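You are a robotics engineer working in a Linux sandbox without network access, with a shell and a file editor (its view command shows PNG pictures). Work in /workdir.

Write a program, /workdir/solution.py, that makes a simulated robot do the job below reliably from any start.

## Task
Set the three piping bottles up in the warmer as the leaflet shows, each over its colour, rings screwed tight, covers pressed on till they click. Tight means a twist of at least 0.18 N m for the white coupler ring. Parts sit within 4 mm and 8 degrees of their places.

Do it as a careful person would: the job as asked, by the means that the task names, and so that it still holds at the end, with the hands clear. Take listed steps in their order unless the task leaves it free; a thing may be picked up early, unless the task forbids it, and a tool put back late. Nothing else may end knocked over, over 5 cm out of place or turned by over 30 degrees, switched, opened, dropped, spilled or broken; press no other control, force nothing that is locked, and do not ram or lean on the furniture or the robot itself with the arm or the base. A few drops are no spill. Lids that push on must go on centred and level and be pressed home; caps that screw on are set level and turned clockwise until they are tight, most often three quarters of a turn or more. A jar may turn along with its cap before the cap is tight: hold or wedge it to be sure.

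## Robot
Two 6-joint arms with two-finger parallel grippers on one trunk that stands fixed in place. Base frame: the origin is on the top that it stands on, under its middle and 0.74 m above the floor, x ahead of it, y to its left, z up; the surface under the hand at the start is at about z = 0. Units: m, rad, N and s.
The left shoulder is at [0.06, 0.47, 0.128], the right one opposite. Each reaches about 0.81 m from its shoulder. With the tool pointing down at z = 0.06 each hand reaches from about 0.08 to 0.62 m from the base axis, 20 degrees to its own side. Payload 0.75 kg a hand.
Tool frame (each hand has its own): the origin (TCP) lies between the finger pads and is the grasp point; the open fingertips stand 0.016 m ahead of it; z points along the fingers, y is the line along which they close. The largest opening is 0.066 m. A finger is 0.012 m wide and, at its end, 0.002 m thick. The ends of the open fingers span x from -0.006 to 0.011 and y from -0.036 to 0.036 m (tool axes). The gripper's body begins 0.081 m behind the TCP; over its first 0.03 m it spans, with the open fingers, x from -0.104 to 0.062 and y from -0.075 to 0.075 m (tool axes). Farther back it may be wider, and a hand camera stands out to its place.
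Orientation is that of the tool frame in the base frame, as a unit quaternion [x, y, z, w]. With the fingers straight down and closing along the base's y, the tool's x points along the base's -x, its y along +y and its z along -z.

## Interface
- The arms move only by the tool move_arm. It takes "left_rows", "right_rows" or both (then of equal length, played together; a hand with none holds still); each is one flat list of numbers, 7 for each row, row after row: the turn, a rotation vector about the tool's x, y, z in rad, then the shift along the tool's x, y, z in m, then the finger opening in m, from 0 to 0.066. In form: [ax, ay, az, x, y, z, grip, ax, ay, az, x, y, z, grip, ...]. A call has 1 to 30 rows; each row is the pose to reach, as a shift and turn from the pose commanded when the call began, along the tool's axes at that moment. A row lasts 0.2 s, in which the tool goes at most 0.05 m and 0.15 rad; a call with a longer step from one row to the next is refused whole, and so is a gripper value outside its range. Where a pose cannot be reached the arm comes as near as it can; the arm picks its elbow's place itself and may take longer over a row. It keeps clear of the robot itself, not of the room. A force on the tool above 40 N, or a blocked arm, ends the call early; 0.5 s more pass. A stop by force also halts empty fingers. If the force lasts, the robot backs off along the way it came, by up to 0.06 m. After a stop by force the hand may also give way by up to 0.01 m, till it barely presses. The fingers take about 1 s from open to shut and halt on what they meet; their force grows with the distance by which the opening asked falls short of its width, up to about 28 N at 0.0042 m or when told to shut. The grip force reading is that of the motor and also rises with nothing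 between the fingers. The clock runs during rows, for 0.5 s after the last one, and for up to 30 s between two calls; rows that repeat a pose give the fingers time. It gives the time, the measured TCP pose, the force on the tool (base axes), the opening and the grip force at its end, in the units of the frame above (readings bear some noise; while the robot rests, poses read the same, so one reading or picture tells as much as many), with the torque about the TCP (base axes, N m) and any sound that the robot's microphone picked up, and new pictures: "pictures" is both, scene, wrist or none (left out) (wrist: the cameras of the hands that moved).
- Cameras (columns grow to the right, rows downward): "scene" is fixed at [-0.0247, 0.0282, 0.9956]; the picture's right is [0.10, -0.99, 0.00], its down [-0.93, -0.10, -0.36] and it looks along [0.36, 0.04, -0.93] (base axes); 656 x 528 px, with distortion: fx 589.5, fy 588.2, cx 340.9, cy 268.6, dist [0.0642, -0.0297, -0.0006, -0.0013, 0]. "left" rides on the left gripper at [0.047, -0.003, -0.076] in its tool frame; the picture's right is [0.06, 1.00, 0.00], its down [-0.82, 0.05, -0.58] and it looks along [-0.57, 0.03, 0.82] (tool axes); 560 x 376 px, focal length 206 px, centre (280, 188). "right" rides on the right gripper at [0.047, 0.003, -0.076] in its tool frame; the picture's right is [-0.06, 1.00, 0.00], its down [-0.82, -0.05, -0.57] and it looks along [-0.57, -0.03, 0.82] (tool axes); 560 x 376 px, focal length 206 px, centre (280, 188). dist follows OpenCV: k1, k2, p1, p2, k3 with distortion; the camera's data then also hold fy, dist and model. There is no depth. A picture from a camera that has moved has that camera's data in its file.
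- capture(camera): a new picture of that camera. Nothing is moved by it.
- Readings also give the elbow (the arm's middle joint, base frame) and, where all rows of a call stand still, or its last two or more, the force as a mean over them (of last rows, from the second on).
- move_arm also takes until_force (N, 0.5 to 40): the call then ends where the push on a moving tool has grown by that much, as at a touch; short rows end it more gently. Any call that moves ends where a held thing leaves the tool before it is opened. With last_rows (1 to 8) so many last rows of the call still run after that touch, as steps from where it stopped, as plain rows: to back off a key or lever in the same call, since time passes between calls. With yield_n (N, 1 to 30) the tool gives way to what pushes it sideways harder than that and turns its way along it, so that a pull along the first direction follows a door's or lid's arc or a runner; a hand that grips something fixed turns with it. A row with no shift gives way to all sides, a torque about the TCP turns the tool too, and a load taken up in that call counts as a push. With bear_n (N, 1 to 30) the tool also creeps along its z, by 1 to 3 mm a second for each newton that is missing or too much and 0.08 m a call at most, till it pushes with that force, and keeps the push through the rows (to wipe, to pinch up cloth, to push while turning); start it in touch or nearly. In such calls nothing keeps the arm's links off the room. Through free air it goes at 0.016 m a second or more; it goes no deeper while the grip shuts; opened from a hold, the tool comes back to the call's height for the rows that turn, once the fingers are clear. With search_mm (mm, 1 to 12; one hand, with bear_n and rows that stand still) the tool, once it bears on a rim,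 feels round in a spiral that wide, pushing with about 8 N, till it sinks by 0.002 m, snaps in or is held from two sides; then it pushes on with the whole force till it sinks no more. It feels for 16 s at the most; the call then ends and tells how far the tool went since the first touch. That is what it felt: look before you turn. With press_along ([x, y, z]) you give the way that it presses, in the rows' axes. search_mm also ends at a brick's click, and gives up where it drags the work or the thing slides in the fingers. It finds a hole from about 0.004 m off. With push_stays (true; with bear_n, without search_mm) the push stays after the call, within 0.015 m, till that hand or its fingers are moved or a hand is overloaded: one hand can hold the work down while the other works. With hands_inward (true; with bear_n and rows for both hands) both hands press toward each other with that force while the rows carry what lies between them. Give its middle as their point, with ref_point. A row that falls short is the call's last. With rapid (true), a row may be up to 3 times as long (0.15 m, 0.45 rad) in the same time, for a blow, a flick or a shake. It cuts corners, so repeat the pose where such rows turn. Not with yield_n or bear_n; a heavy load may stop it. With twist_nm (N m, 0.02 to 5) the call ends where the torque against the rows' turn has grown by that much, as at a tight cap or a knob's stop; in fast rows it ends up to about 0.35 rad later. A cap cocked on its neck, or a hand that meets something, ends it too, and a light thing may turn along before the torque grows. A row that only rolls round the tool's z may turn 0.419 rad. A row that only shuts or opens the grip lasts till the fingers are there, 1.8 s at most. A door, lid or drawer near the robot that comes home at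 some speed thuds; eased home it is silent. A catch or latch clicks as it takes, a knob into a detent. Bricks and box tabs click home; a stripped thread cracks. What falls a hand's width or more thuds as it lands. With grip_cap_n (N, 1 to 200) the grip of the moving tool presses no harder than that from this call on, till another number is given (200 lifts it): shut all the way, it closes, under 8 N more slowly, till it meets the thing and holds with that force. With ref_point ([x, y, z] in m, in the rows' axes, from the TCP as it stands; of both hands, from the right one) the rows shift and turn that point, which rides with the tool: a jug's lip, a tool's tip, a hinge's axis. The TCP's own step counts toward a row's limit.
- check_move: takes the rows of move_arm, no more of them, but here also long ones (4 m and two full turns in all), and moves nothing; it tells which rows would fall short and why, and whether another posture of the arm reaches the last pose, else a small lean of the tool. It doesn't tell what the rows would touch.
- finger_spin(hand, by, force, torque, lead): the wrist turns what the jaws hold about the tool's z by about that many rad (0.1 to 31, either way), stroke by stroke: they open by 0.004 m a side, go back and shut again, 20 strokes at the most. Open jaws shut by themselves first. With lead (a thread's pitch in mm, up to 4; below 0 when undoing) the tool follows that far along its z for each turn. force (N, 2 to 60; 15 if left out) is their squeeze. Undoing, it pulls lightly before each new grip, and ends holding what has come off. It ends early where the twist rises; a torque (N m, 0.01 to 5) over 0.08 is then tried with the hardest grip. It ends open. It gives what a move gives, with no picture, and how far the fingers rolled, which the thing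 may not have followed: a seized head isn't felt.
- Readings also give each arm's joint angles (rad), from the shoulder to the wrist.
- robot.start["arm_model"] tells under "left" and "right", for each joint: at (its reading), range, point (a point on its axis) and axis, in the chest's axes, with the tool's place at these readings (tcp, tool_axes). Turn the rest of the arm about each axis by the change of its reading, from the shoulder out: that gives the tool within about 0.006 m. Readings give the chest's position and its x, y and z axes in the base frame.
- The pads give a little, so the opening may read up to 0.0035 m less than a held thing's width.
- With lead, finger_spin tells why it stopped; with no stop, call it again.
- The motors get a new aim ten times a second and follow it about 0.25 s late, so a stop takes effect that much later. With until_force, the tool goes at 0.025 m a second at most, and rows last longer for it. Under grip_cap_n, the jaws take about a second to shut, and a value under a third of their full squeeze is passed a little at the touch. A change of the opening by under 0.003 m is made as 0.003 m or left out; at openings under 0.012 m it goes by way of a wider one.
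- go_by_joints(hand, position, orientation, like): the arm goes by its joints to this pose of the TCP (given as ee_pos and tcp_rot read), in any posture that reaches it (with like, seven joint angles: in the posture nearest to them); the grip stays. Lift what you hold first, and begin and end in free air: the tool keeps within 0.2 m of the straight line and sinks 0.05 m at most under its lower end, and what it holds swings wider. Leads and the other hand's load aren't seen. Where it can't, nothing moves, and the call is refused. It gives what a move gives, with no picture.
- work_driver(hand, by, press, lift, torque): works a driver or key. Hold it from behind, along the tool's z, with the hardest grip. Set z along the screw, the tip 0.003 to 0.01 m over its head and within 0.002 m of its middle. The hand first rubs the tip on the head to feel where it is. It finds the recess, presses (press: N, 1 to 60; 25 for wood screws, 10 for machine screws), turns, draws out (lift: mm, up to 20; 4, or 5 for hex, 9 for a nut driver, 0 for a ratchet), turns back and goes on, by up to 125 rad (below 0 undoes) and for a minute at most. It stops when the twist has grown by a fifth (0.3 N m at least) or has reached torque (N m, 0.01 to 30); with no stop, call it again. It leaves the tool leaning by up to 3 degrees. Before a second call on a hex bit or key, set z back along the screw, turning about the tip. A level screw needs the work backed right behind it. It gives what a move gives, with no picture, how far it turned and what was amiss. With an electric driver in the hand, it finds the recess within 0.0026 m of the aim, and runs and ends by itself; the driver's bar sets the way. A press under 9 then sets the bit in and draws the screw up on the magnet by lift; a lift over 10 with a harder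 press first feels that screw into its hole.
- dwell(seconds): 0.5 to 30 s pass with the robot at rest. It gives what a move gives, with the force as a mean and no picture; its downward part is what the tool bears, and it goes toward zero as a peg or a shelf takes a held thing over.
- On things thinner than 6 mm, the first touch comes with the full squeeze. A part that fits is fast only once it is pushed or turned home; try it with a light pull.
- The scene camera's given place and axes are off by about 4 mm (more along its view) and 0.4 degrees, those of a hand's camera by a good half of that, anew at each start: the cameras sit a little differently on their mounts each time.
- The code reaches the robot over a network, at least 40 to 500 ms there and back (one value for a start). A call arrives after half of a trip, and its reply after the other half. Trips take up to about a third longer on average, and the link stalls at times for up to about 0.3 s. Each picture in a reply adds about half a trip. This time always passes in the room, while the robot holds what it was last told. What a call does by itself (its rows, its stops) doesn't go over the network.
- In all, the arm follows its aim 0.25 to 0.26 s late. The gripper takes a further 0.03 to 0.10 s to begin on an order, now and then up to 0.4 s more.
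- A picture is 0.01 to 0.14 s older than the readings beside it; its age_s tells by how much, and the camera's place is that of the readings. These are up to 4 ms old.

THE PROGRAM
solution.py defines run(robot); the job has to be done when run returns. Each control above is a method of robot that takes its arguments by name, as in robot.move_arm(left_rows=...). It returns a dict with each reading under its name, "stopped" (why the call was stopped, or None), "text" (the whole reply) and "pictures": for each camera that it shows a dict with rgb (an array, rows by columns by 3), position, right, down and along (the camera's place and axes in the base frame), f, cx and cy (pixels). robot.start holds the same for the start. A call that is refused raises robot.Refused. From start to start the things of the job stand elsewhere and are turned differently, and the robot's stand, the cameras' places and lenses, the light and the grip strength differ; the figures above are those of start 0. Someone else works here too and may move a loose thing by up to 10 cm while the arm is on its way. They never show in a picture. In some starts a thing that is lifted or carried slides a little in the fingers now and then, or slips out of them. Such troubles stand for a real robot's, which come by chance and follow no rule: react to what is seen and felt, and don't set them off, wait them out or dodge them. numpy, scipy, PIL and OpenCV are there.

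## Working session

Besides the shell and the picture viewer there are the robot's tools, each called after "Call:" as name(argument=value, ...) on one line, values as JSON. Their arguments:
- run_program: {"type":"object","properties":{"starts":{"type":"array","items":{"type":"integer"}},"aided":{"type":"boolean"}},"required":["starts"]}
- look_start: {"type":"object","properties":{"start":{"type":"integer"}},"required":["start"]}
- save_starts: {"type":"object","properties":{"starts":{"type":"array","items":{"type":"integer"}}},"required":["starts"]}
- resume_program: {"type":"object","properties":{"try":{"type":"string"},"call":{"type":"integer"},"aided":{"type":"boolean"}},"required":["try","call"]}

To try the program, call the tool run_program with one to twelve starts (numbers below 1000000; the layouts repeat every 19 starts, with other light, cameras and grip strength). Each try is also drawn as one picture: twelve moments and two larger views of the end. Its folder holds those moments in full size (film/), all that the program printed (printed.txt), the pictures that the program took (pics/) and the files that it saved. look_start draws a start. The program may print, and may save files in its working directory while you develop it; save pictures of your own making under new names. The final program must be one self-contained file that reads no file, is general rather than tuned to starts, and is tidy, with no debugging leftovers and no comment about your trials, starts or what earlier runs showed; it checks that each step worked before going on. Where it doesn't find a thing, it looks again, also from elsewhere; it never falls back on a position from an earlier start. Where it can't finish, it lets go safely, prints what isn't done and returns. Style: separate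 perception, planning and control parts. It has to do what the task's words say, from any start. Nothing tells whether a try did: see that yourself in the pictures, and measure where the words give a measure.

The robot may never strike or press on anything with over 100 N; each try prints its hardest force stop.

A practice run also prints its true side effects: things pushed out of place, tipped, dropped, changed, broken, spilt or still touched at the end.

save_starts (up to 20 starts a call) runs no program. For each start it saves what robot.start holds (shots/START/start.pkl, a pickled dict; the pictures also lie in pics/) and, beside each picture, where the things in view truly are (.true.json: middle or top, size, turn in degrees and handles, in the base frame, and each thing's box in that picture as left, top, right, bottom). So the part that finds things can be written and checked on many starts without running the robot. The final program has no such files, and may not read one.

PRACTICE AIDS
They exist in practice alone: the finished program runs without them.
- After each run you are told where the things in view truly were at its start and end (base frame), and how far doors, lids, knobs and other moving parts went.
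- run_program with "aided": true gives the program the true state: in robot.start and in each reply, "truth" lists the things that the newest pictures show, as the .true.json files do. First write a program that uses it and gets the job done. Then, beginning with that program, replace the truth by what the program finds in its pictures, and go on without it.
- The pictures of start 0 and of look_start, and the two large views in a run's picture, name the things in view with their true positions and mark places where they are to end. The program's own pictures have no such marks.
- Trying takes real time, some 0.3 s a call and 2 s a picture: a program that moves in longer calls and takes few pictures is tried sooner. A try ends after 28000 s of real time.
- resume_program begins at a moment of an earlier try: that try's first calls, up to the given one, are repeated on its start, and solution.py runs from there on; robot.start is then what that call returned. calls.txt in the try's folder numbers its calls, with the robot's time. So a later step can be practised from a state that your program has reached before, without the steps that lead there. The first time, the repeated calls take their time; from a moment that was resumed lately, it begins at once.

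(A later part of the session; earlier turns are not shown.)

```bash
cd /workdir; cat src/70_control.py src/30_fitting.py src/50_finding.py
```

```text
# ----------------------------------------------------------------------------
# Control: one hand
# ----------------------------------------------------------------------------
class Hand:
    """Moves an arm along paths of joint angles, making up for its offsets and its friction."""

    def __init__(self, robot, side, calibration):
        self.robot, self.side, self.calibration = robot, side, calibration
        self.arm = calibration.arms[side]
        self.opening, self.sounds = OPEN, []
        self.bias = UNMOVED
        self.part = self.hold = None
        self.read(robot.start)
        self.command = self.reading

    def read(self, reply):
        self.reply = reply
        self.reading = self.arm.angles(reply[self.side + "_joint angles"])
        self.gap = reply[self.side + "_finger_gap"]
        self.force = np.array(reply[self.side + "_contact_force"], float)
        self.torque = np.array(reply[self.side + "_ft_torque"], float)
        self.shot = reply["pictures"].get(self.side)
        if reply.get("heard"):
            self.sounds.append(str(reply["heard"]))

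    @property
    def q(self):
        return self.reading + self.calibration.offsets(self.side)

    @property
    def pose(self):
        """The tool's pose, with the correction that the camera gave at this place."""
        return self.bias @ self.arm.pose(self.q)

    @property
    def load(self):
        """The shape and pose of what is held, as a list of one or none."""
        return [(self.part.shape, self.pose @ self.hold)] if self.part else []

    @property
    def clicked(self):
        return any("snap" in sound or "click" in sound for sound in self.sounds)

    def picture(self):
        """What the hand's camera shows now, with the fingers masked."""
        if self.shot is None:
            self.shot = self.robot.capture(camera=self.side)["pictures"][self.side]
            record(shot=pack({self.side: self.shot}))  #dev
        picture = Picture(self.shot, self.side, self.reading, self.gap)
        picture.pose = self.pose @ self.calibration.mount(self.side)
        for hull in Fingers(self.gap).hulls():
            picture.hidden |= picture.silhouette(self.pose(hull), grow=3)
        return picture

    def friction_lag(self, q):
        """How far each joint trails its command; the shoulder's friction grows with its load."""
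        elbow, wrist, tool = self.arm.links(q)
        lever = np.array([elbow, wrist, tool(-Z * 0.11)]) - self.arm.shoulder
        load = abs(lever @ heading(q[0]) @ (1.0, 0.5, 1.0))
        return np.array([0.0016, 0.0038 + 0.0107 * load, 0.0072, 0.0022, 0.0032, 0.0024])

    def send(self, commands, look=None, **options):
        """Plays joint commands as rows, in as many calls as they need."""
        longest, steps = 2.7 if options.get("rapid") else 0.9, []
        for start, end in zip([self.command, *commands], commands):
            shift, turn = self.arm.pose(start).gap_to(self.arm.pose(end))
            steps += list(np.linspace(start, end, 2 + int(max(shift / 0.05, turn / 0.15) / longest))[1:])
        for first in range(0, len(steps), 30):
            chunk = steps[first:first + 30]
            origin = self.arm.pose(self.command).inverse
            rows = []
            for command in chunk:
                row = origin @ self.arm.pose(command)
                rows += [float(value) for value in (*rotation_vector(row.R), *row.p, self.opening)]
            if look and first + 30 >= len(steps):
                options["pictures"] = look
            self.previous = self.command, self.reading, chunk  #dev
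            self.read(self.robot.move_arm(**{self.side + "_rows": rows}, **options))
            self.command = self.reading if self.reply["stopped"] else chunk[-1]
            trace_call(self, options)  #dev
            if self.reply["stopped"]:
                break

    def follow(self, path, touching=False, **options):
        """Goes along true joint angles. If `touching`, a push that builds up stays on record."""
        most = self.friction_lag(self.q)
        way, before, commands = np.clip((self.command - self.reading) / most, -1, 1), self.q, []
        for q in path:
            way = np.where(np.abs(q - before) > 0.0008, np.sign(q - before), way)
            commands.append(q - self.calibration.offsets(self.side) + way * self.friction_lag(q))
            before = q
        self.send(commands, **options)
        if not touching and not self.reply["stopped"]:
            trust = 1.0 if options.get("rapid") else 0.6
            self.command = self.command + trust * (self.reading + way * self.friction_lag(self.q) - self.command)

    def travel(self, route, pace=1.0, look=None):
        """Goes through some postures, easing from each to the next."""
        path, start, self.bias = [], self.q, UNMOVED
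        for end in route:
            shift, turn = sweep(self.arm, start, end)
            if shift > 0.003 or turn > 0.02:
                count = int(np.ceil(max(shift / 0.055, turn / 0.24) / pace)) + 1
                shares = np.arange(1, count + 1) / count
                path += [start + (end - start) * share for share in shares ** 2 * (3 - 2 * shares)]
                start = end
        self.follow(path + [route[-1]], rapid=True, look=look)
        self.check()

    def check(self):
        if self.reply["stopped"]:
            raise Setback(f"the {self.side} arm was stopped: {self.reply['stopped']}")

    def through(self, poses):
        """The joint path through some tool poses."""
        path = [self.arm.solve(self.bias.inverse @ pose, spare=0.001) for pose in poses]
        if any(q is None for q in path) or np.abs(np.diff([self.q, *path], axis=0)).max() > 0.8:
            raise Setback(f"the {self.side} arm cannot reach there")
        return path

    def glide(self, pose, step=0.015, **options):
        """Goes straight to a pose, by `step` a row."""
        start = self.pose
        shift, turn = start.gap_to(pose)
        count = max(1, int(np.ceil(max(shift / step, turn / 0.08))))
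        path = self.through([start.toward(pose, (k + 1) / count) for k in range(count)])
        self.follow(path + path[-1:], **options)
        self.check()

    def descend(self, pose, step=0.006, **options):
        """Comes over a pose at once and then straight down to it, by `step` a row."""
        height = (self.pose.p - pose.p)[2]
        heights = np.linspace(height, 0, 3 + int(abs(height) / step))[1:]
        self.follow(self.through([pose.shifted(Z * rest) for rest in (*heights, 0)]), **options)
        self.check()

    def rise(self, height, look=None):
        """Lifts the tool straight up, or as far up as it can go."""
        for share in (1.0, 0.75, 0.5, 0.25):
            target = self.pose.shifted(Z * height * share)
            if self.arm.solve(self.bias.inverse @ target, spare=0.002) is not None:
                return self.glide(target, look=look)

    def grip(self, opening, force=200, look=None):
        """Moves the fingers, once the arm has stopped pushing toward its last aim."""
        most = self.friction_lag(self.q)
        self.send([self.reading + 0.4 * np.clip(self.command - self.reading, -most, most)])
        self.opening = opening
        self.send([self.command], look=look, grip_cap_n=force)


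# ----------------------------------------------------------------------------
# Perception: pictures, and fitting a shape's outline to their edges
# ----------------------------------------------------------------------------
COLOUR_AXES = np.array([[1 / 3, 1 / 3, 1 / 3], [-1, 0, 1], [-0.5, 1, -0.5]])


def tones(rgb):
    """Lightness, blueness and greenness on a log scale; shade changes the first alone."""
    return np.log(np.maximum(rgb, 0) + 10) @ COLOUR_AXES.T


class Picture:
    """A picture with its camera; a hand's picture also keeps the arm's readings."""

    def __init__(self, data, side=None, reading=None, gap=None):
        self.side, self.reading, self.gap = side, reading, gap
        self.rgb = np.asarray(data["rgb"], np.uint8)
        self.smooth = cv2.GaussianBlur(self.rgb.astype(np.float32), (0, 0), 0.6)
        axes = np.array([data["right"], data["down"], data["along"]], float).T
        self.pose = Pose(Rotation.from_matrix(axes).as_matrix(), np.array(data["position"], float))
        self.focal = np.array([data["f"], data.get("fy", data["f"])], float)
        self.middle = np.array([data["cx"], data["cy"]], float) - 0.5
        self.lens = np.array(data.get("dist", np.zeros(5)), float)
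        self.hidden = np.zeros(self.rgb.shape[:2], np.uint8)

    def scale(self, points):
        """Pixels to the metre at some points."""
        return self.focal[0] / np.linalg.norm(points - self.pose.p, axis=-1)

    def unmasked(self):
        twin = copy.copy(self)
        twin.hidden = np.zeros_like(self.hidden)
        return twin

    def distort(self, xy):
        if not self.lens.any():
            return xy
        k1, k2, p1, p2, k3 = self.lens
        x, y = xy[..., 0], xy[..., 1]
        rr = np.minimum(x * x + y * y, 1.2)
        radial = 1 + rr * (k1 + rr * (k2 + rr * k3))
        return np.stack([x * radial + 2 * p1 * x * y + p2 * (rr + 2 * x * x),
                         y * radial + p1 * (rr + 2 * y * y) + 2 * p2 * x * y], -1)

    def project(self, points):
        local = self.pose.inverse(points)
        return self.distort(local[..., :2] / np.maximum(local[..., 2:], 0.004)) * self.focal + self.middle

    def ray(self, pixels):
        seen = (np.asarray(pixels, float) - self.middle) / self.focal
        xy = seen
        for _ in range(5):
            xy = xy + seen - self.distort(xy)
        return np.concatenate([xy, np.ones_like(xy[..., :1])], -1) @ self.pose.R.T

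    def at_height(self, pixels, z):
        ray = self.ray(pixels)
        return self.pose.p + ray * (z - self.pose.p[2]) / np.minimum(ray[..., 2:], -1e-3)

    def silhouette(self, points, grow=0):
        """The mask of the convex hull of some points, as far as it is in front of the camera."""
        mask, depth = np.zeros_like(self.hidden), self.pose.inverse(points)[:, 2] - 0.01
        front, back = points[depth > 0], points[depth <= 0]
        if len(front):
            shares = depth[depth > 0, None] / (depth[depth > 0, None] - depth[depth <= 0])
            cuts = front[:, None] + shares[..., None] * (back - front[:, None])
            pixels = self.project(np.vstack([front, cuts.reshape(-1, 3)]))
            corners = cv2.convexHull((pixels * 8).round().astype(np.int32))
            cv2.fillConvexPoly(mask, corners, 1, shift=3)
            if grow:
                cv2.polylines(mask, [corners], True, 1, 2 * grow + 1, shift=3)
        return mask

    def shows(self, pixels, border=3):
        rows, columns = self.hidden.shape
        u, v = pixels[..., 0].round().astype(int), pixels[..., 1].round().astype(int)
        inside = (u >= border) & (u < columns - border) & (v >= border) & (v < rows - border)
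        return inside & (self.hidden[v.clip(0, rows - 1), u.clip(0, columns - 1)] == 0)

    def sample(self, pixels, image=None):
        pixels = np.asarray(pixels, np.float32).reshape(-1, pixels.shape[-2], 2) if pixels.ndim != 3 \
            else pixels.astype(np.float32)
        return cv2.remap(self.smooth if image is None else image, pixels[..., 0], pixels[..., 1],
                         cv2.INTER_LINEAR, borderMode=cv2.BORDER_REPLICATE)

    def against_wood(self):
        """The picture's three tones less those of the wooden top around each pixel."""
        shade = tones(self.smooth).astype(np.float32)
        small = cv2.resize(shade, None, fx=0.25, fy=0.25, interpolation=cv2.INTER_AREA)
        pixels = np.indices(small.shape[:2])[::-1].transpose(1, 2, 0) * 4 + 1.5
        ground, shown = self.at_height(pixels, 0), self.shows(pixels, 0)
        top = shown & (np.abs(ground[..., 0] - 0.32) < 0.3) & (np.abs(ground[..., 1]) < 0.55)
        samples = small[top if top.sum() > 50 else shown]
        wood = np.median(samples[samples[:, 1] <= np.median(samples[:, 1])], axis=0)
        for spread, tolerance in ((20, 0.22), (6, 0.15)):
            alike = np.exp(-0.5 * (((small - wood)[..., 1:] / (tolerance, 0.06)) ** 2).sum(-1)) * shown
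            wood = ((cv2.GaussianBlur(small * alike[..., None], (0, 0), spread) + 0.02 * wood)
                    / (cv2.GaussianBlur(alike, (0, 0), spread)[..., None] + 0.02))
        shade -= cv2.resize(wood.astype(np.float32), shade.shape[1::-1])
        return shade.transpose(2, 0, 1).astype(np.float16)


@dataclass
class Outline:
    """The samples of a shape's outline that a picture should show."""
    points: np.ndarray
    pixels: np.ndarray
    normals: np.ndarray
    changes: np.ndarray


def visible_outline(picture, shape, pose, others=()):
    samples = shape.outline(pose.inverse(picture.pose.p))
    points = pose(samples[:, :3])
    pixels = picture.project(points)
    keep = np.zeros(len(points), bool)
    keep[np.unique((pixels / 1.4).round() @ (1, 1e4), return_index=True)[1]] = True
    keep &= picture.shows(pixels) & (picture.pose.inverse(points)[:, 2] > 0.01)
    samples, points, pixels = samples[keep], points[keep], pixels[keep]
    steps = np.r_[0.001, np.arange(0.002, 0.02, 0.002), np.arange(0.02, 0.17, 0.005)]
    sight = points[:, None] + unit(picture.pose.p - points)[:, None] * steps[:, None]
    keep = np.ones(len(points), bool)
    for body, place in [(shape, pose), *others]:
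        keep &= ~body.hides(place.inverse(sight)).any(1)
    samples, points, pixels = samples[keep], points[keep], pixels[keep]
    tangents = unit(picture.project(points + 1e-4 * samples[:, 3:6] @ pose.R.T) - pixels)
    normals = tangents[:, ::-1] * (1, -1)
    outward = picture.project(points + 1e-4 * samples[:, 6:9] @ pose.R.T) - pixels
    normals *= np.where((normals * outward).sum(1) < 0, -1, 1)[:, None]
    return Outline(samples[:, :3], pixels, normals, samples[:, 9:])


def edge_evidence(step, changes):
    """How well colour steps (samples by places by 3) agree with the expected changes: 0 to 1."""
    known = changes.any(1)[:, None]
    size = np.where(known, np.maximum((step * changes[:, None]).sum(-1), 0), np.linalg.norm(step, axis=-1))
    return size ** 2 / (size ** 2 + 0.14 ** 2)


def edges_near(picture, outline, reach):
    """The edges along each sample's normal: their offsets in pixels, and their evidence."""
    offsets = np.arange(-reach - 1.5, reach + 1.6, 0.5)
    line = outline.pixels[:, None] + offsets[:, None] * outline.normals[:, None]
    beside = (outline.normals[:, ::-1] * (1, -1))[:, None]
    colours = sum(picture.sample(line + k * beside) for k in (-1, 0, 1)) / 3
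    slope = np.linalg.norm(colours[:, 2:] - colours[:, :-2], axis=-1)
    before, peak, after = slope[:, 1:-3], slope[:, 2:-2], slope[:, 3:-1]
    crest = (peak > before) & (peak >= after)
    fine = 0.25 * (before - after) / np.minimum(before - 2 * peak + after, -1e-6)
    shade = tones(colours)
    evidence = edge_evidence(shade[:, 6:] - shade[:, :-6], outline.changes)
    return offsets[3:-3] + fine * crest, evidence * crest * picture.shows(line[:, 3:-3], 1)


@dataclass
class Fit:
    pose: Pose
    score: float
    count: int
    information: np.ndarray = None


def fit_shape(picture, shape, guess, slack, reach=6.0, others=(), pivot=None, axes=None, start=None):
    """Moves a shape till its outline lies on the picture's edges.

    slack: how far the guess may be off, as three shifts along and three turns about `axes`,
    the turns taken about `pivot`. The score is the share of the outline that found its edge.
    """
    axes = np.eye(3) if axes is None else axes
    pivot = guess.p if pivot is None else pivot
    slack = np.maximum(np.asarray(slack, float), 1e-6)
    pose, fit = start or guess, Fit(guess, 0.0, 0)
    for band in [reach / 2 ** k for k in range(6) if reach / 2 ** k > 2] + [2.0, 2.0]:
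        outline = visible_outline(picture, shape, pose, others)
        if len(outline.points) < 8:
            return Fit(guess, 0.0, 0)
        offsets, evidence = edges_near(picture, outline, np.ceil(band * 1.3))
        for width in (band / 2, band / 2, band / 3, band / 4):
            points = pose(outline.points)
            pixels = picture.project(points)
            here = ((pixels - outline.pixels) * outline.normals).sum(1)
            weights = evidence * np.exp(-0.5 * ((offsets - here[:, None]) / width) ** 2)
            mass = weights.sum(1)
            miss = (weights * offsets).sum(1) / (mass + 1e-9) - here
            trust = mass / (mass + 0.25) / width ** 2 / 3
            centre = (pose @ guess.inverse)(pivot)
            gradient = np.stack([((picture.project(points + 1e-4 * axis) - pixels) * outline.normals).sum(1)
                                 for axis in np.eye(3)], 1) / 1e-4
            jacobian = np.hstack([gradient @ axes, np.cross(points - centre, gradient) @ axes])
            moved = np.r_[(centre - pivot) @ axes, rotation_vector(pose.R @ guess.R.T) @ axes]
            information = jacobian.T @ (jacobian * trust[:, None])
            step = np.linalg.solve(information + np.diag(slack ** -2),
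                                   jacobian.T @ (trust * miss) - moved / slack ** 2)
            pose = pose.turned(axes @ step[3:], centre).shifted(axes @ step[:3])
        near = np.abs(offsets - here[:, None]) < 1.2
        fit = Fit(pose, float((evidence * near).max(1).mean()), len(points), information)
    return fit


def best_shift(picture, shape, pose, radius, others=()):
    """The picture shift, up to `radius` pixels, that best lays an outline on edges, and its score."""
    outline = visible_outline(picture, shape, pose, others)
    if len(outline.points) < 8:
        return np.zeros(2), 0.0
    chosen = slice(None, None, max(1, len(outline.points) // 90))
    pixels, normals, changes = outline.pixels[chosen], outline.normals[chosen], outline.changes[chosen]
    stride = max(1.5, radius / 14)
    steps = np.arange(-radius, radius + 0.1, stride)
    shifts = np.array(list(itertools.product(steps, steps)))
    shifts = shifts[np.linalg.norm(shifts, axis=1) <= radius]
    image = tones(cv2.GaussianBlur(picture.rgb.astype(np.float32), (0, 0), stride / 2)).astype(np.float32)
    places = pixels[:, None] + shifts
    across = normals[:, None] * stride
    beside = across[..., ::-1] * (1, -1)
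    step = picture.sample(places + across, image) - picture.sample(places - across, image)
    drift = picture.sample(places + beside, image) - picture.sample(places - beside, image)
    straight = np.clip(1 - np.linalg.norm(drift, axis=-1) / (np.linalg.norm(step, axis=-1) + 1e-6), 0, 1)
    shown = picture.shows(places)
    scores = np.where(shown, edge_evidence(step / 2, changes) * straight, 0.15).mean(0)
    best = np.argmax(scores * (1 - 0.15 * (shifts ** 2).sum(1) / radius ** 2))
    return shifts[best], float(scores[best])


# ----------------------------------------------------------------------------
# Perception: measuring a thing that is about where it is expected
# ----------------------------------------------------------------------------
def occluders(picture, thing, things):
    """The shapes that may stand between the camera and a thing."""
    sight = np.linspace(thing.centre, picture.pose.p, 40)
    return [(other.shape, other.pose) for other in things if other is not thing
            and other.shape.distance(other.pose.inverse(sight)).min() < thing.shape.radius + 0.02]


def measure(picture, thing, things, search, spin=0.1):
    """Fits a thing that may lie `search` metres from its pose, on the same level."""
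    others, centre = occluders(picture, thing, things), thing.centre
    pixel, scale = picture.project(centre), picture.scale(centre)
    shift = best_shift(picture, thing.contour, thing.pose, max(3.0, search * scale), others)[0]
    offset = picture.at_height(pixel + shift, centre[2]) - centre
    return fit_shape(picture, thing.contour, thing.pose.shifted(offset), (0.004, 0.004, 0.0015, 0.008, 0.008, spin),
                     reach=min(8.0, 3.0 + 0.0015 * scale), others=others, pivot=centre + offset)


def register(picture, shape, pose, pivot, radius, slack, others=()):
    """Fits a shape that may show up to `radius` metres beside its pose, across the line of sight."""
    pixel, scale = picture.project(pivot), picture.scale(pivot)
    shift = best_shift(picture, shape, pose, max(3.0, radius * scale), others)[0]
    offset = unit(picture.ray(pixel + shift)) - unit(picture.ray(pixel))
    offset *= length(pivot - picture.pose.p)
    return fit_shape(picture, shape, pose.shifted(offset), slack, reach=min(8.0, 3.0 + 0.0015 * scale),
                     others=others, pivot=pivot + offset)


class Track:
    """The middle of a resting thing, from the sight lines of pictures taken on the way to it."""

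    def __init__(self, middle):
        self.information = np.diag(np.array([0.02, 0.02, 0.0025]) ** -2)
        self.middle = middle

    def add(self, camera, seen):
        along = np.outer(*[unit(seen - camera)] * 2)
        weight = (np.eye(3) - along) / 0.0004 ** 2 + along / (0.025 * length(seen - camera)) ** 2
        self.information = np.linalg.inv(np.linalg.inv(self.information) + np.eye(3) * 0.0004 ** 2) + weight
        self.middle = self.middle + np.linalg.solve(self.information, weight @ (seen - self.middle))


def measure_held(picture, shape, tool, hold, pad, slide, swing, swings=(0.0,)):
    """Fits a part between the fingers, where it can slide along the pads and swing between them."""
    guess, pivot = tool @ hold, tool(pad)
    fits = [fit_shape(picture, shape, guess, (slide, 0.0004, slide, 0.01, swing, 0.01), reach=3 + slide * 2500,
                      pivot=pivot, axes=tool.R, start=guess.turned(tool.R[:, 1] * angle, pivot)) for angle in swings]
    return max(fits, key=lambda fit: fit.score)
```

```bash
cd /workdir; cat src/55_search.py src/40_calibration.py
```

```text
# ----------------------------------------------------------------------------
# Perception: searching the table for things
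# ----------------------------------------------------------------------------
COLOURS = ("orange", "green", "purple")
CELL = 0.003
TABLE = np.stack(np.meshgrid(np.arange(-0.09, 0.84, CELL), np.arange(-0.66, 0.66, CELL), [0.0],
                             indexing="ij"), -1)[:, :, 0]
# A material is a band in each of the three tones, counted from the wood's: out, in, in, out.
WHATEVER, PLAIN = (-9, -8, 8, 9), (-0.25, -0.15, 0.09, 0.19)
GREY, WOODEN = (0.10, 0.28, 8, 9), (-0.35, -0.23, 0.13, 0.25)
MATERIALS = {"wood": ((-0.6, -0.4, 8, 9), WOODEN, PLAIN),
             "hole": ((-9, -8, -0.35, -0.12), WOODEN, PLAIN),
             "white": ((0.0, 0.3, 8, 9), GREY, PLAIN),
             "paper": ((-0.25, 0.0, 8, 9), GREY, PLAIN),
             "steel": ((-0.7, -0.35, 8, 9), GREY, PLAIN),
             "black": ((-9, -8, -0.36, -0.12), GREY, PLAIN),
             "orange": (WHATEVER, (-9, -8, -0.5, -0.28), WHATEVER),
             "green": (WHATEVER, WHATEVER, (0.12, 0.24, 8, 9)),
             "purple": (WHATEVER, WHATEVER, (-9, -8, -0.29, -0.17))}


def made_of(picture, material):
    """How much each pixel looks like a material, from 0 to 1."""
    return np.prod([np.interp(tone, band, (0, 1, 1, 0))
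                    for tone, band in zip(picture.against_wood, MATERIALS[material])], axis=0, dtype=np.float32)


def disc(radius):
    return lambda x, y: np.hypot(x, y) - radius


def slab(half_x, half_y, shift=0.0):
    return lambda x, y: np.maximum(np.abs(x) - half_x, np.abs(y - shift) - half_y)


@dataclass(frozen=True)
class Look:
    """How a kind of thing shows from above at some level: a patch of material and a margin without it."""
    shape: object
    material: str
    level: float
    patch: object
    margin: object
    yaws: tuple = (0.0,)
    finest: float = 380.0
    gain: float = 1.0

    def kernel(self, yaw):
        half = int((self.shape.radius + 0.04) / CELL)
        x, y = (np.indices((2 * half + 1,) * 2) - half) * CELL
        x, y = x * np.cos(yaw) + y * np.sin(yaw), y * np.cos(yaw) - x * np.sin(yaw)
        patch = self.patch(x, y) < 0
        margin = (self.margin(x, y) < 0) & (self.patch(x, y) > 0.004)
        return (patch / patch.sum() - margin / margin.sum()).astype(np.float32)


HALF_TURN = tuple(np.radians(np.arange(-180, 0, 7.5)))
LOOKS = {
    "leaflet": Look(LEAFLET, "paper", 0.0, slab(0.21, 0.009, -0.0875), slab(0.245, 0.018, -0.0965),
                    tuple(np.radians(np.arange(-132, -47, 3))), 200.0),
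    "warmer": Look(WARMER, "black", 0.035, slab(0.12, 0.042), slab(0.145, 0.067), HALF_TURN, 200.0),
    "block": Look(BLOCK, "hole", 0.014, lambda x, y: disc(0.008)(np.minimum(np.abs(x), np.abs(np.abs(x) - 0.05)), y),
                  slab(0.075, 0.02), HALF_TURN),
    "bottle": Look(BOTTLE, "", 0.04, disc(0.02), disc(0.055), finest=250.0, gain=1.6),
    "ring": Look(RING, "white", 0.012, disc(0.018), disc(0.034)),
    "cover": Look(COVER, "black", 0.01, disc(0.011), disc(0.028)),
    "tip": Look(TIP, "steel", 0.008, disc(0.011), disc(0.028)),
}


def resting_poses(kind, place, yaw=0.0, rests=1, step=20):
    """The poses of a thing at a place, in the first so many of its ways to rest."""
    poses = []
    for tilt in RESTS.get(kind, (0,))[:rests]:
        yaws = range(0, 360, step) if tilt % 180 else range(0, 90, step // 2) if kind == "bottle" else None
        poses += [resting(LOOKS[kind].shape, place, turn, np.radians(tilt))
                  for turn in (np.radians(yaws) if yaws else [yaw])]
    return poses


def unobstructed(picture, things):
    """Which pixels show neither the fingers nor a known thing."""
    covered = picture.hidden.copy()
    for thing in things:
        covered |= picture.silhouette(thing.pose(thing.shape.hull), int(0.003 * picture.scale(thing.centre)))
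    return covered == 0


def spots(picture, look, material, free, floor, count, within=None):
    """The places and yaws at which the free part of a picture best matches a look, with the match."""
    points = TABLE + Z * (floor + look.level)
    pixels = picture.project(points)
    shown = picture.shows(pixels) & (picture.scale(points) > look.finest)
    view = picture.sample(pixels, made_of(picture, material) * free)
    view = np.where(shown, view, 0.25).astype(np.float32)
    matches = np.array([cv2.filter2D(view, -1, look.kernel(yaw)) for yaw in look.yaws])
    best, found = matches.max(0) * look.gain, []
    if within:
        best *= distance_to(TABLE + Z * floor / 2, [within]) < 0
    for _ in range(count):
        i, j = np.unravel_index(best.argmax(), best.shape)
        if best[i, j] < 0.3:
            break
        found.append((TABLE[i, j] + Z * floor, look.yaws[matches[:, i, j].argmax()], min(1.0, best[i, j])))
        cv2.circle(best, (int(j), int(i)), int((look.shape.radius + 0.012) / CELL), 0, -1)
    return found


def likeness(picture, thing):
    """The share of a thing's silhouette that is of its material."""
    inside = (picture.silhouette(thing.pose(thing.shape.hull)) > 0) & (picture.hidden == 0)
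    values = made_of(picture, thing.colour or LOOKS[thing.kind].material)[inside]
    return values.mean() if len(values) > 10 else 0.0


def examine(picture, kind, colour, place, yaw, things):
    """Fits a thing, resting as it usually does, to what a picture shows at a place."""
    spin = 0.001 if kind in ("ring", "tip") else 0.15
    options = [Thing(kind, LOOKS[kind].shape, pose, colour) for pose in resting_poses(kind, place, yaw)]
    others, radius = occluders(picture, options[0], things), max(3.0, 0.008 * picture.scale(place))
    options.sort(key=lambda thing: -best_shift(picture, thing.shape, thing.pose, radius, others)[1])
    fit = max((measure(picture, thing, things, 0.01, spin) for thing in options[:3]), key=lambda fit: fit.score)
    return Thing(kind, LOOKS[kind].shape, fit.pose, colour), fit.score


@dataclass
class Find:
    thing: Thing
    quality: float
    picture: Picture


def search(pictures, kind, things, count=1, colour="", tolerance=0.026):
    """Up to `count` things of a kind, besides those known, that the pictures agree on; best first."""
    look, finds = LOOKS[kind], []
    free = {picture: unobstructed(picture, things) for picture in pictures}
    for picture in pictures:
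        for place, yaw, match in spots(picture, look, colour or look.material, free[picture], 0.0, count + 2):
            if distance_to(place[None] + Z * look.level, things)[0] > 0.004:
                thing, score = examine(picture, kind, colour, place, yaw, things)
                finds.append(Find(thing, match * score, picture))
    finds = sorted((find for find in finds if find.quality > 0.2),
                   key=lambda find: -find.quality ** 2 * find.picture.scale(find.thing.centre))
    ranked = []
    while finds:
        thing = finds[0].thing
        alike = [length(find.thing.centre - thing.centre) < tolerance for find in finds]
        hits = {find.picture: find.quality for find in list(itertools.compress(finds, alike))[::-1]}
        finds = [find for find, same in zip(finds, alike) if not same]
        misses = sum(in_plain_view(picture, free[picture], thing) for picture in pictures if picture not in hits)
        support = sum(quality - 0.15 for quality in hits.values()) - 0.12 * misses
        thing.debug = (round(support, 2), len(hits), misses, round(max(hits.values()), 2))  #dev
        if support > 0.15 and max(hits.values()) > 0.33:
            ranked.append((support, thing))
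    return [thing for _, thing in sorted(ranked, key=lambda pair: -pair[0])[:count]]


def in_plain_view(picture, free, thing):
    pixels = picture.project(thing.pose(thing.shape.hull))
    if not picture.shows(pixels).all() or picture.scale(thing.centre) < 1.1 * LOOKS[thing.kind].finest:
        return False
    return bool(free[tuple(pixels.round().astype(int).T[::-1])].all())


def traces(picture, kind, colour, things):
    """The places, on the table or on top of a thing, with some of a part's material that nothing accounts for."""
    look, material = LOOKS[kind], colour or LOOKS[kind].material
    found = [(place, match) for place, _, match in spots(picture, look, material, unobstructed(picture, things), 0.0, 5)
             if distance_to(place[None] + Z * 0.01, things)[0] > 0.002]
    for stand in things:
        if stand.kind in ("warmer", "block"):
            others = [thing for thing in things if thing is not stand]
            free = unobstructed(picture, others)
            found += [(place, 0.6 * match) for place, _, match
                      in spots(picture, look, material, free, stand.shape.height, 3, within=stand)]
    return found


def novelty(before, now, point):
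    """How much two pictures of the scene camera differ around a point: 0 to 1."""
    pixels = now.project(point + np.array(list(itertools.product(np.linspace(-0.009, 0.009, 5), repeat=3))))[None]
    change = np.linalg.norm(tones(now.sample(pixels)) - tones(before.sample(pixels)), axis=-1)
    return min(1.0, change.mean() / 0.2)


def suspects(pictures, overview, kind, colour, things):
    """The places where a lost part may lie, each with its weight; the first picture is the scene camera's."""
    marks = [mark for picture in pictures for mark in traces(picture, kind, colour, things)]
    marks, weighed = sorted(marks, key=lambda mark: -mark[1]), []
    while marks:
        alike = [length(place - marks[0][0]) < 0.006 + LOOKS[kind].shape.radius * 1.5 for place, _ in marks]
        places, matches = zip(*itertools.compress(marks, alike))
        marks = [mark for mark, same in zip(marks, alike) if not same]
        place = np.average(places, axis=0, weights=np.square(matches))
        weighed.append((place, length(matches) * (0.4 + novelty(overview, pictures[0], place + Z * 0.008))))
    return weighed


def identify(pictures, part, things):
    """A part as near pictures from several sides show it, in whichever rest, about its place; or None."""
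    shape, place, middle = plain(part.shape), part.base, Z * part.shape.height / 2
    screens, radius = [occluders(picture, part, things) for picture in pictures], max(0.02, 1.2 * part.shape.radius)
    guesses = []
    for picture, others in zip(pictures, screens):
        options = [(*best_shift(picture, shape, pose, radius * picture.scale(place), others), pose)
                   for pose in resting_poses(part.kind, place, rests=3)]
        for shift, _, pose in sorted(options, key=lambda option: -option[1])[:4]:
            centre = picture.at_height(picture.project(pose(middle)) + shift, pose(middle)[2])
            guesses.append(fit_shape(picture, shape, pose.shifted(centre - pose(middle)),
                                     (0.004, 0.004, 0.001, 0.008, 0.008, 0.15), 5, others, centre).pose)
    if part.kind in ("ring", "cover"):
        guesses += [pose.turned(pose.R[:, 1] * np.pi, pose(middle)) for pose in guesses]
    best, best_score = None, 0.48
    for pose in guesses:
        thing = Thing(part.kind, part.shape, pose, part.colour)
        fits = [register(picture, shape, pose, thing.centre, 0.003, (0.002, 0.002, 0.002, 0.01, 0.01, 0.05), others)
                for picture, others in zip(pictures, screens)]
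        score = np.average([fit.score for fit in fits], weights=np.sqrt([fit.count + 1e-6 for fit in fits]))
        if (score > best_score and distance_to(thing.centre[None], things)[0] > 0.002
                and np.mean([likeness(picture, thing) for picture in pictures]) > 0.28):
            best, best_score = thing, score
    trace("   identified", best and (best.name, best.centre * 1e3, np.degrees(np.arccos(best.pose.R[2, 2]))), round(best_score, 2))  #dev
    return best


def bare(picture, thing):
    """Whether a picture shows nothing but wood where a thing should be."""
    hull, scale = thing.pose(thing.shape.hull), picture.scale(thing.centre)
    if scale < LOOKS[thing.kind].finest or not picture.shows(picture.project(hull)).all():
        return False
    other = 1 - made_of(picture, "wood")[picture.silhouette(hull, int(0.005 * scale)) > 0]
    return other.sum() < 0.2 * picture.silhouette(hull).sum()


def read_labels(pictures, warmer, things):
    """The warmer's pose with its labels on the -y side and their colours along x; None if unclear."""
    label = np.array([(x, -WARMER.half[1], z) for x in np.linspace(-0.018, 0.018, 9) for z in np.linspace(0.02, 0.04, 6)])
    readings = []
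    for pose in (warmer.pose, warmer.pose.turned(Z * np.pi)):
        seen = np.zeros((3, len(COLOURS)))
        for picture, slot in itertools.product(pictures, range(3)):
            points = pose(label + X * (slot - 1) * WARMER.pitch)
            pixels = picture.project(points)
            facing = -unit(picture.pose.p - points.mean(0)) @ pose.R[:, 1]
            if facing > 0.15 and picture.shows(pixels).all():
                free = unobstructed(picture, [thing for thing in things if thing.kind == "bottle"])
                shares = np.array([picture.sample(pixels, made_of(picture, colour) * free).mean()
                                   for colour in COLOURS])
                seen[slot] += facing * picture.scale(points[0]) / 500 * shares
        for order in itertools.permutations(range(3)):
            readings.append((np.sqrt(seen[range(3), order]).sum(), pose, [COLOURS[k] for k in order]))
    readings.sort(key=lambda reading: -reading[0])
    read_labels.debug = [round(r[0], 2) for r in readings[:3]]  #dev
    return readings[0][1:] if readings[0][0] > readings[1][0] + 0.4 else None


# ----------------------------------------------------------------------------
# Perception: calibrating the arms and their cameras on the fingers and the warmer
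# ----------------------------------------------------------------------------
SIDES = ("left", "right")


def read_pose(reply, side):
    return Pose(Rotation.from_quat(reply[side + "_tcp_rot"]).as_matrix(),
                np.array(reply[side + "_ee_pos"], float))


def free_twists(axes, pivot, point):
    """How a point shifts and turns for shifts along, and turns about, three axes through a pivot."""
    return np.block([[axes, np.cross(axes.T, point - pivot).T], [np.zeros((3, 3)), axes]])


@dataclass
class Sighting:
    """Where a hand's picture shows the fingers or the warmer, in the camera's frame."""
    side: str
    reading: np.ndarray
    of_fingers: bool
    seen: Pose
    weight: np.ndarray


class Calibration:
    """Each arm's joint offsets and camera mount, and the warmer's place, by robust least squares."""

    OFFSET_SPREAD = (0.015, 0.008, 0.008, 0.04, 0.03, 0.03)
    MOUNT_SPREAD = (0.0025, 0.0025, 0.0025, 0.005, 0.005, 0.005)
    SPREAD = np.array((OFFSET_SPREAD + MOUNT_SPREAD) * 2 + (1.0, 1.0, 3.0))
    NOISE = np.diag(np.array([0.0005] * 3 + [0.002] * 3) ** 2)
    OFFSETS = {"left": slice(0, 6), "right": slice(12, 18)}
    MOUNTS = {"left": slice(6, 12), "right": slice(18, 24)}
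    PLACE = slice(24, 27)

    def __init__(self, start):
        self.arms = {side: Arm(start, side) for side in SIDES}
        self.given = {side: read_pose(start, side).inverse @ Picture(start["pictures"][side]).pose
                      for side in SIDES}
        self.scene = Picture(start["pictures"]["scene"]).pose
        self.state = np.zeros(27)
        self.information = np.diag(self.SPREAD ** -2)
        self.sightings = []

    def offsets(self, side):
        return self.state[self.OFFSETS[side]]

    def mount(self, side):
        """The camera's pose in the tool frame."""
        change = self.state[self.MOUNTS[side]]
        return self.given[side].turned(change[3:]).shifted(change[:3])

    def tool(self, picture):
        return self.arms[picture.side].pose(picture.reading + self.offsets(picture.side))

    def place(self, picture):
        """Gives a picture its camera's pose."""
        picture.pose = self.tool(picture) @ self.mount(picture.side) if picture.side else self.scene
        return picture

    @property
    def warmer(self):
        x, y, yaw = self.state[self.PLACE]
        return upright(x, y, 0, yaw)

    @warmer.setter
    def warmer(self, pose):
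        self.state[self.PLACE] = *pose.p[:2], pose.yaw

    def jacobian(self, side, q, of_fingers=False):
        """How the miss between a sighting and what is expected shrinks with each unknown."""
        tool = self.arms[side].pose(q)
        point = tool.p if of_fingers else self.warmer.p
        jacobian = np.zeros((6, 27))
        jacobian[:, self.MOUNTS[side]] = -free_twists(tool.R, tool(self.mount(side).p), point)
        if not of_fingers:
            jacobian[:, self.OFFSETS[side]] = -self.arms[side].twists(q, point)
            jacobian[[0, 1, 5], self.PLACE] = np.eye(3)
        return jacobian

    def note(self, picture, of_fingers, fit):
        weight = np.linalg.solve(np.eye(6) + fit.information @ self.NOISE, fit.information)
        seen = picture.pose.inverse @ fit.pose
        self.sightings.append(Sighting(picture.side, picture.reading, of_fingers, seen, weight))

    def solve(self):
        for tolerance in (1e4, 1e3, 100, 30, 12, 12, 12):
            self.information = np.diag(self.SPREAD ** -2)
            pull = -self.information @ self.state
            for sighting in self.sightings:
                side = sighting.side
                q = sighting.reading + self.offsets(side)
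                tool = self.arms[side].pose(q)
                seen = tool @ self.mount(side) @ sighting.seen
                expected = tool if sighting.of_fingers else self.warmer
                miss = np.r_[seen.p - expected.p, rotation_vector(seen.R @ expected.R.T)]
                weight = sighting.weight / (1 + miss @ sighting.weight @ miss / tolerance)
                jacobian = self.jacobian(side, q, sighting.of_fingers)
                self.information = self.information + jacobian.T @ weight @ jacobian
                pull += jacobian.T @ weight @ miss
                sighting.miss = miss, miss @ sighting.weight @ miss  #dev
            self.state = self.state + np.linalg.solve(self.information, pull)

    def see_fingers(self, picture):
        tool, camera = self.tool(picture), picture.pose.p
        fit = fit_shape(picture.unmasked(), Fingers(picture.gap), tool, [0.003] * 3 + [0.006] * 3,
                        reach=10, pivot=camera)
        if fit.score > 0.6:
            shift = free_twists(np.eye(3), tool.p, camera)
            fit.information = shift.T @ fit.information @ shift
            self.note(picture, True, fit)

    def see_warmer(self, picture, things, radius):
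        """Looks for the warmer within `radius` pixels of where it is expected."""
        guess = self.warmer
        others = occluders(picture, Thing("warmer", WARMER, guess), things)
        pixel = picture.project(guess(WARMER.centre))
        shift = best_shift(picture, WARMER, guess, radius, others)[0]
        aim = turn_between(unit(picture.ray(pixel)), unit(picture.ray(pixel + shift)))
        fit = fit_shape(picture, WARMER, guess.turned(rotation_vector(aim), picture.pose.p),
                        [0.01] * 3 + [0.06] * 3, reach=8 if radius > 10 else 4, others=others)
        if fit.score > 0.6 and fit.count > 50:
            self.note(picture, False, fit)

    def align_scene(self, picture, things):
        """Shifts the scene camera so that it sees the warmer where the hands do."""
        warmer = Thing("warmer", WARMER, self.warmer)
        fit = measure(picture, warmer, things, 0.03)
        if fit.score > 0.6:
            self.scene = self.scene.shifted(warmer.centre - fit.pose(WARMER.centre))

    def count(self, side):
        return sum(sighting.side == side and not sighting.of_fingers for sighting in self.sightings)
```

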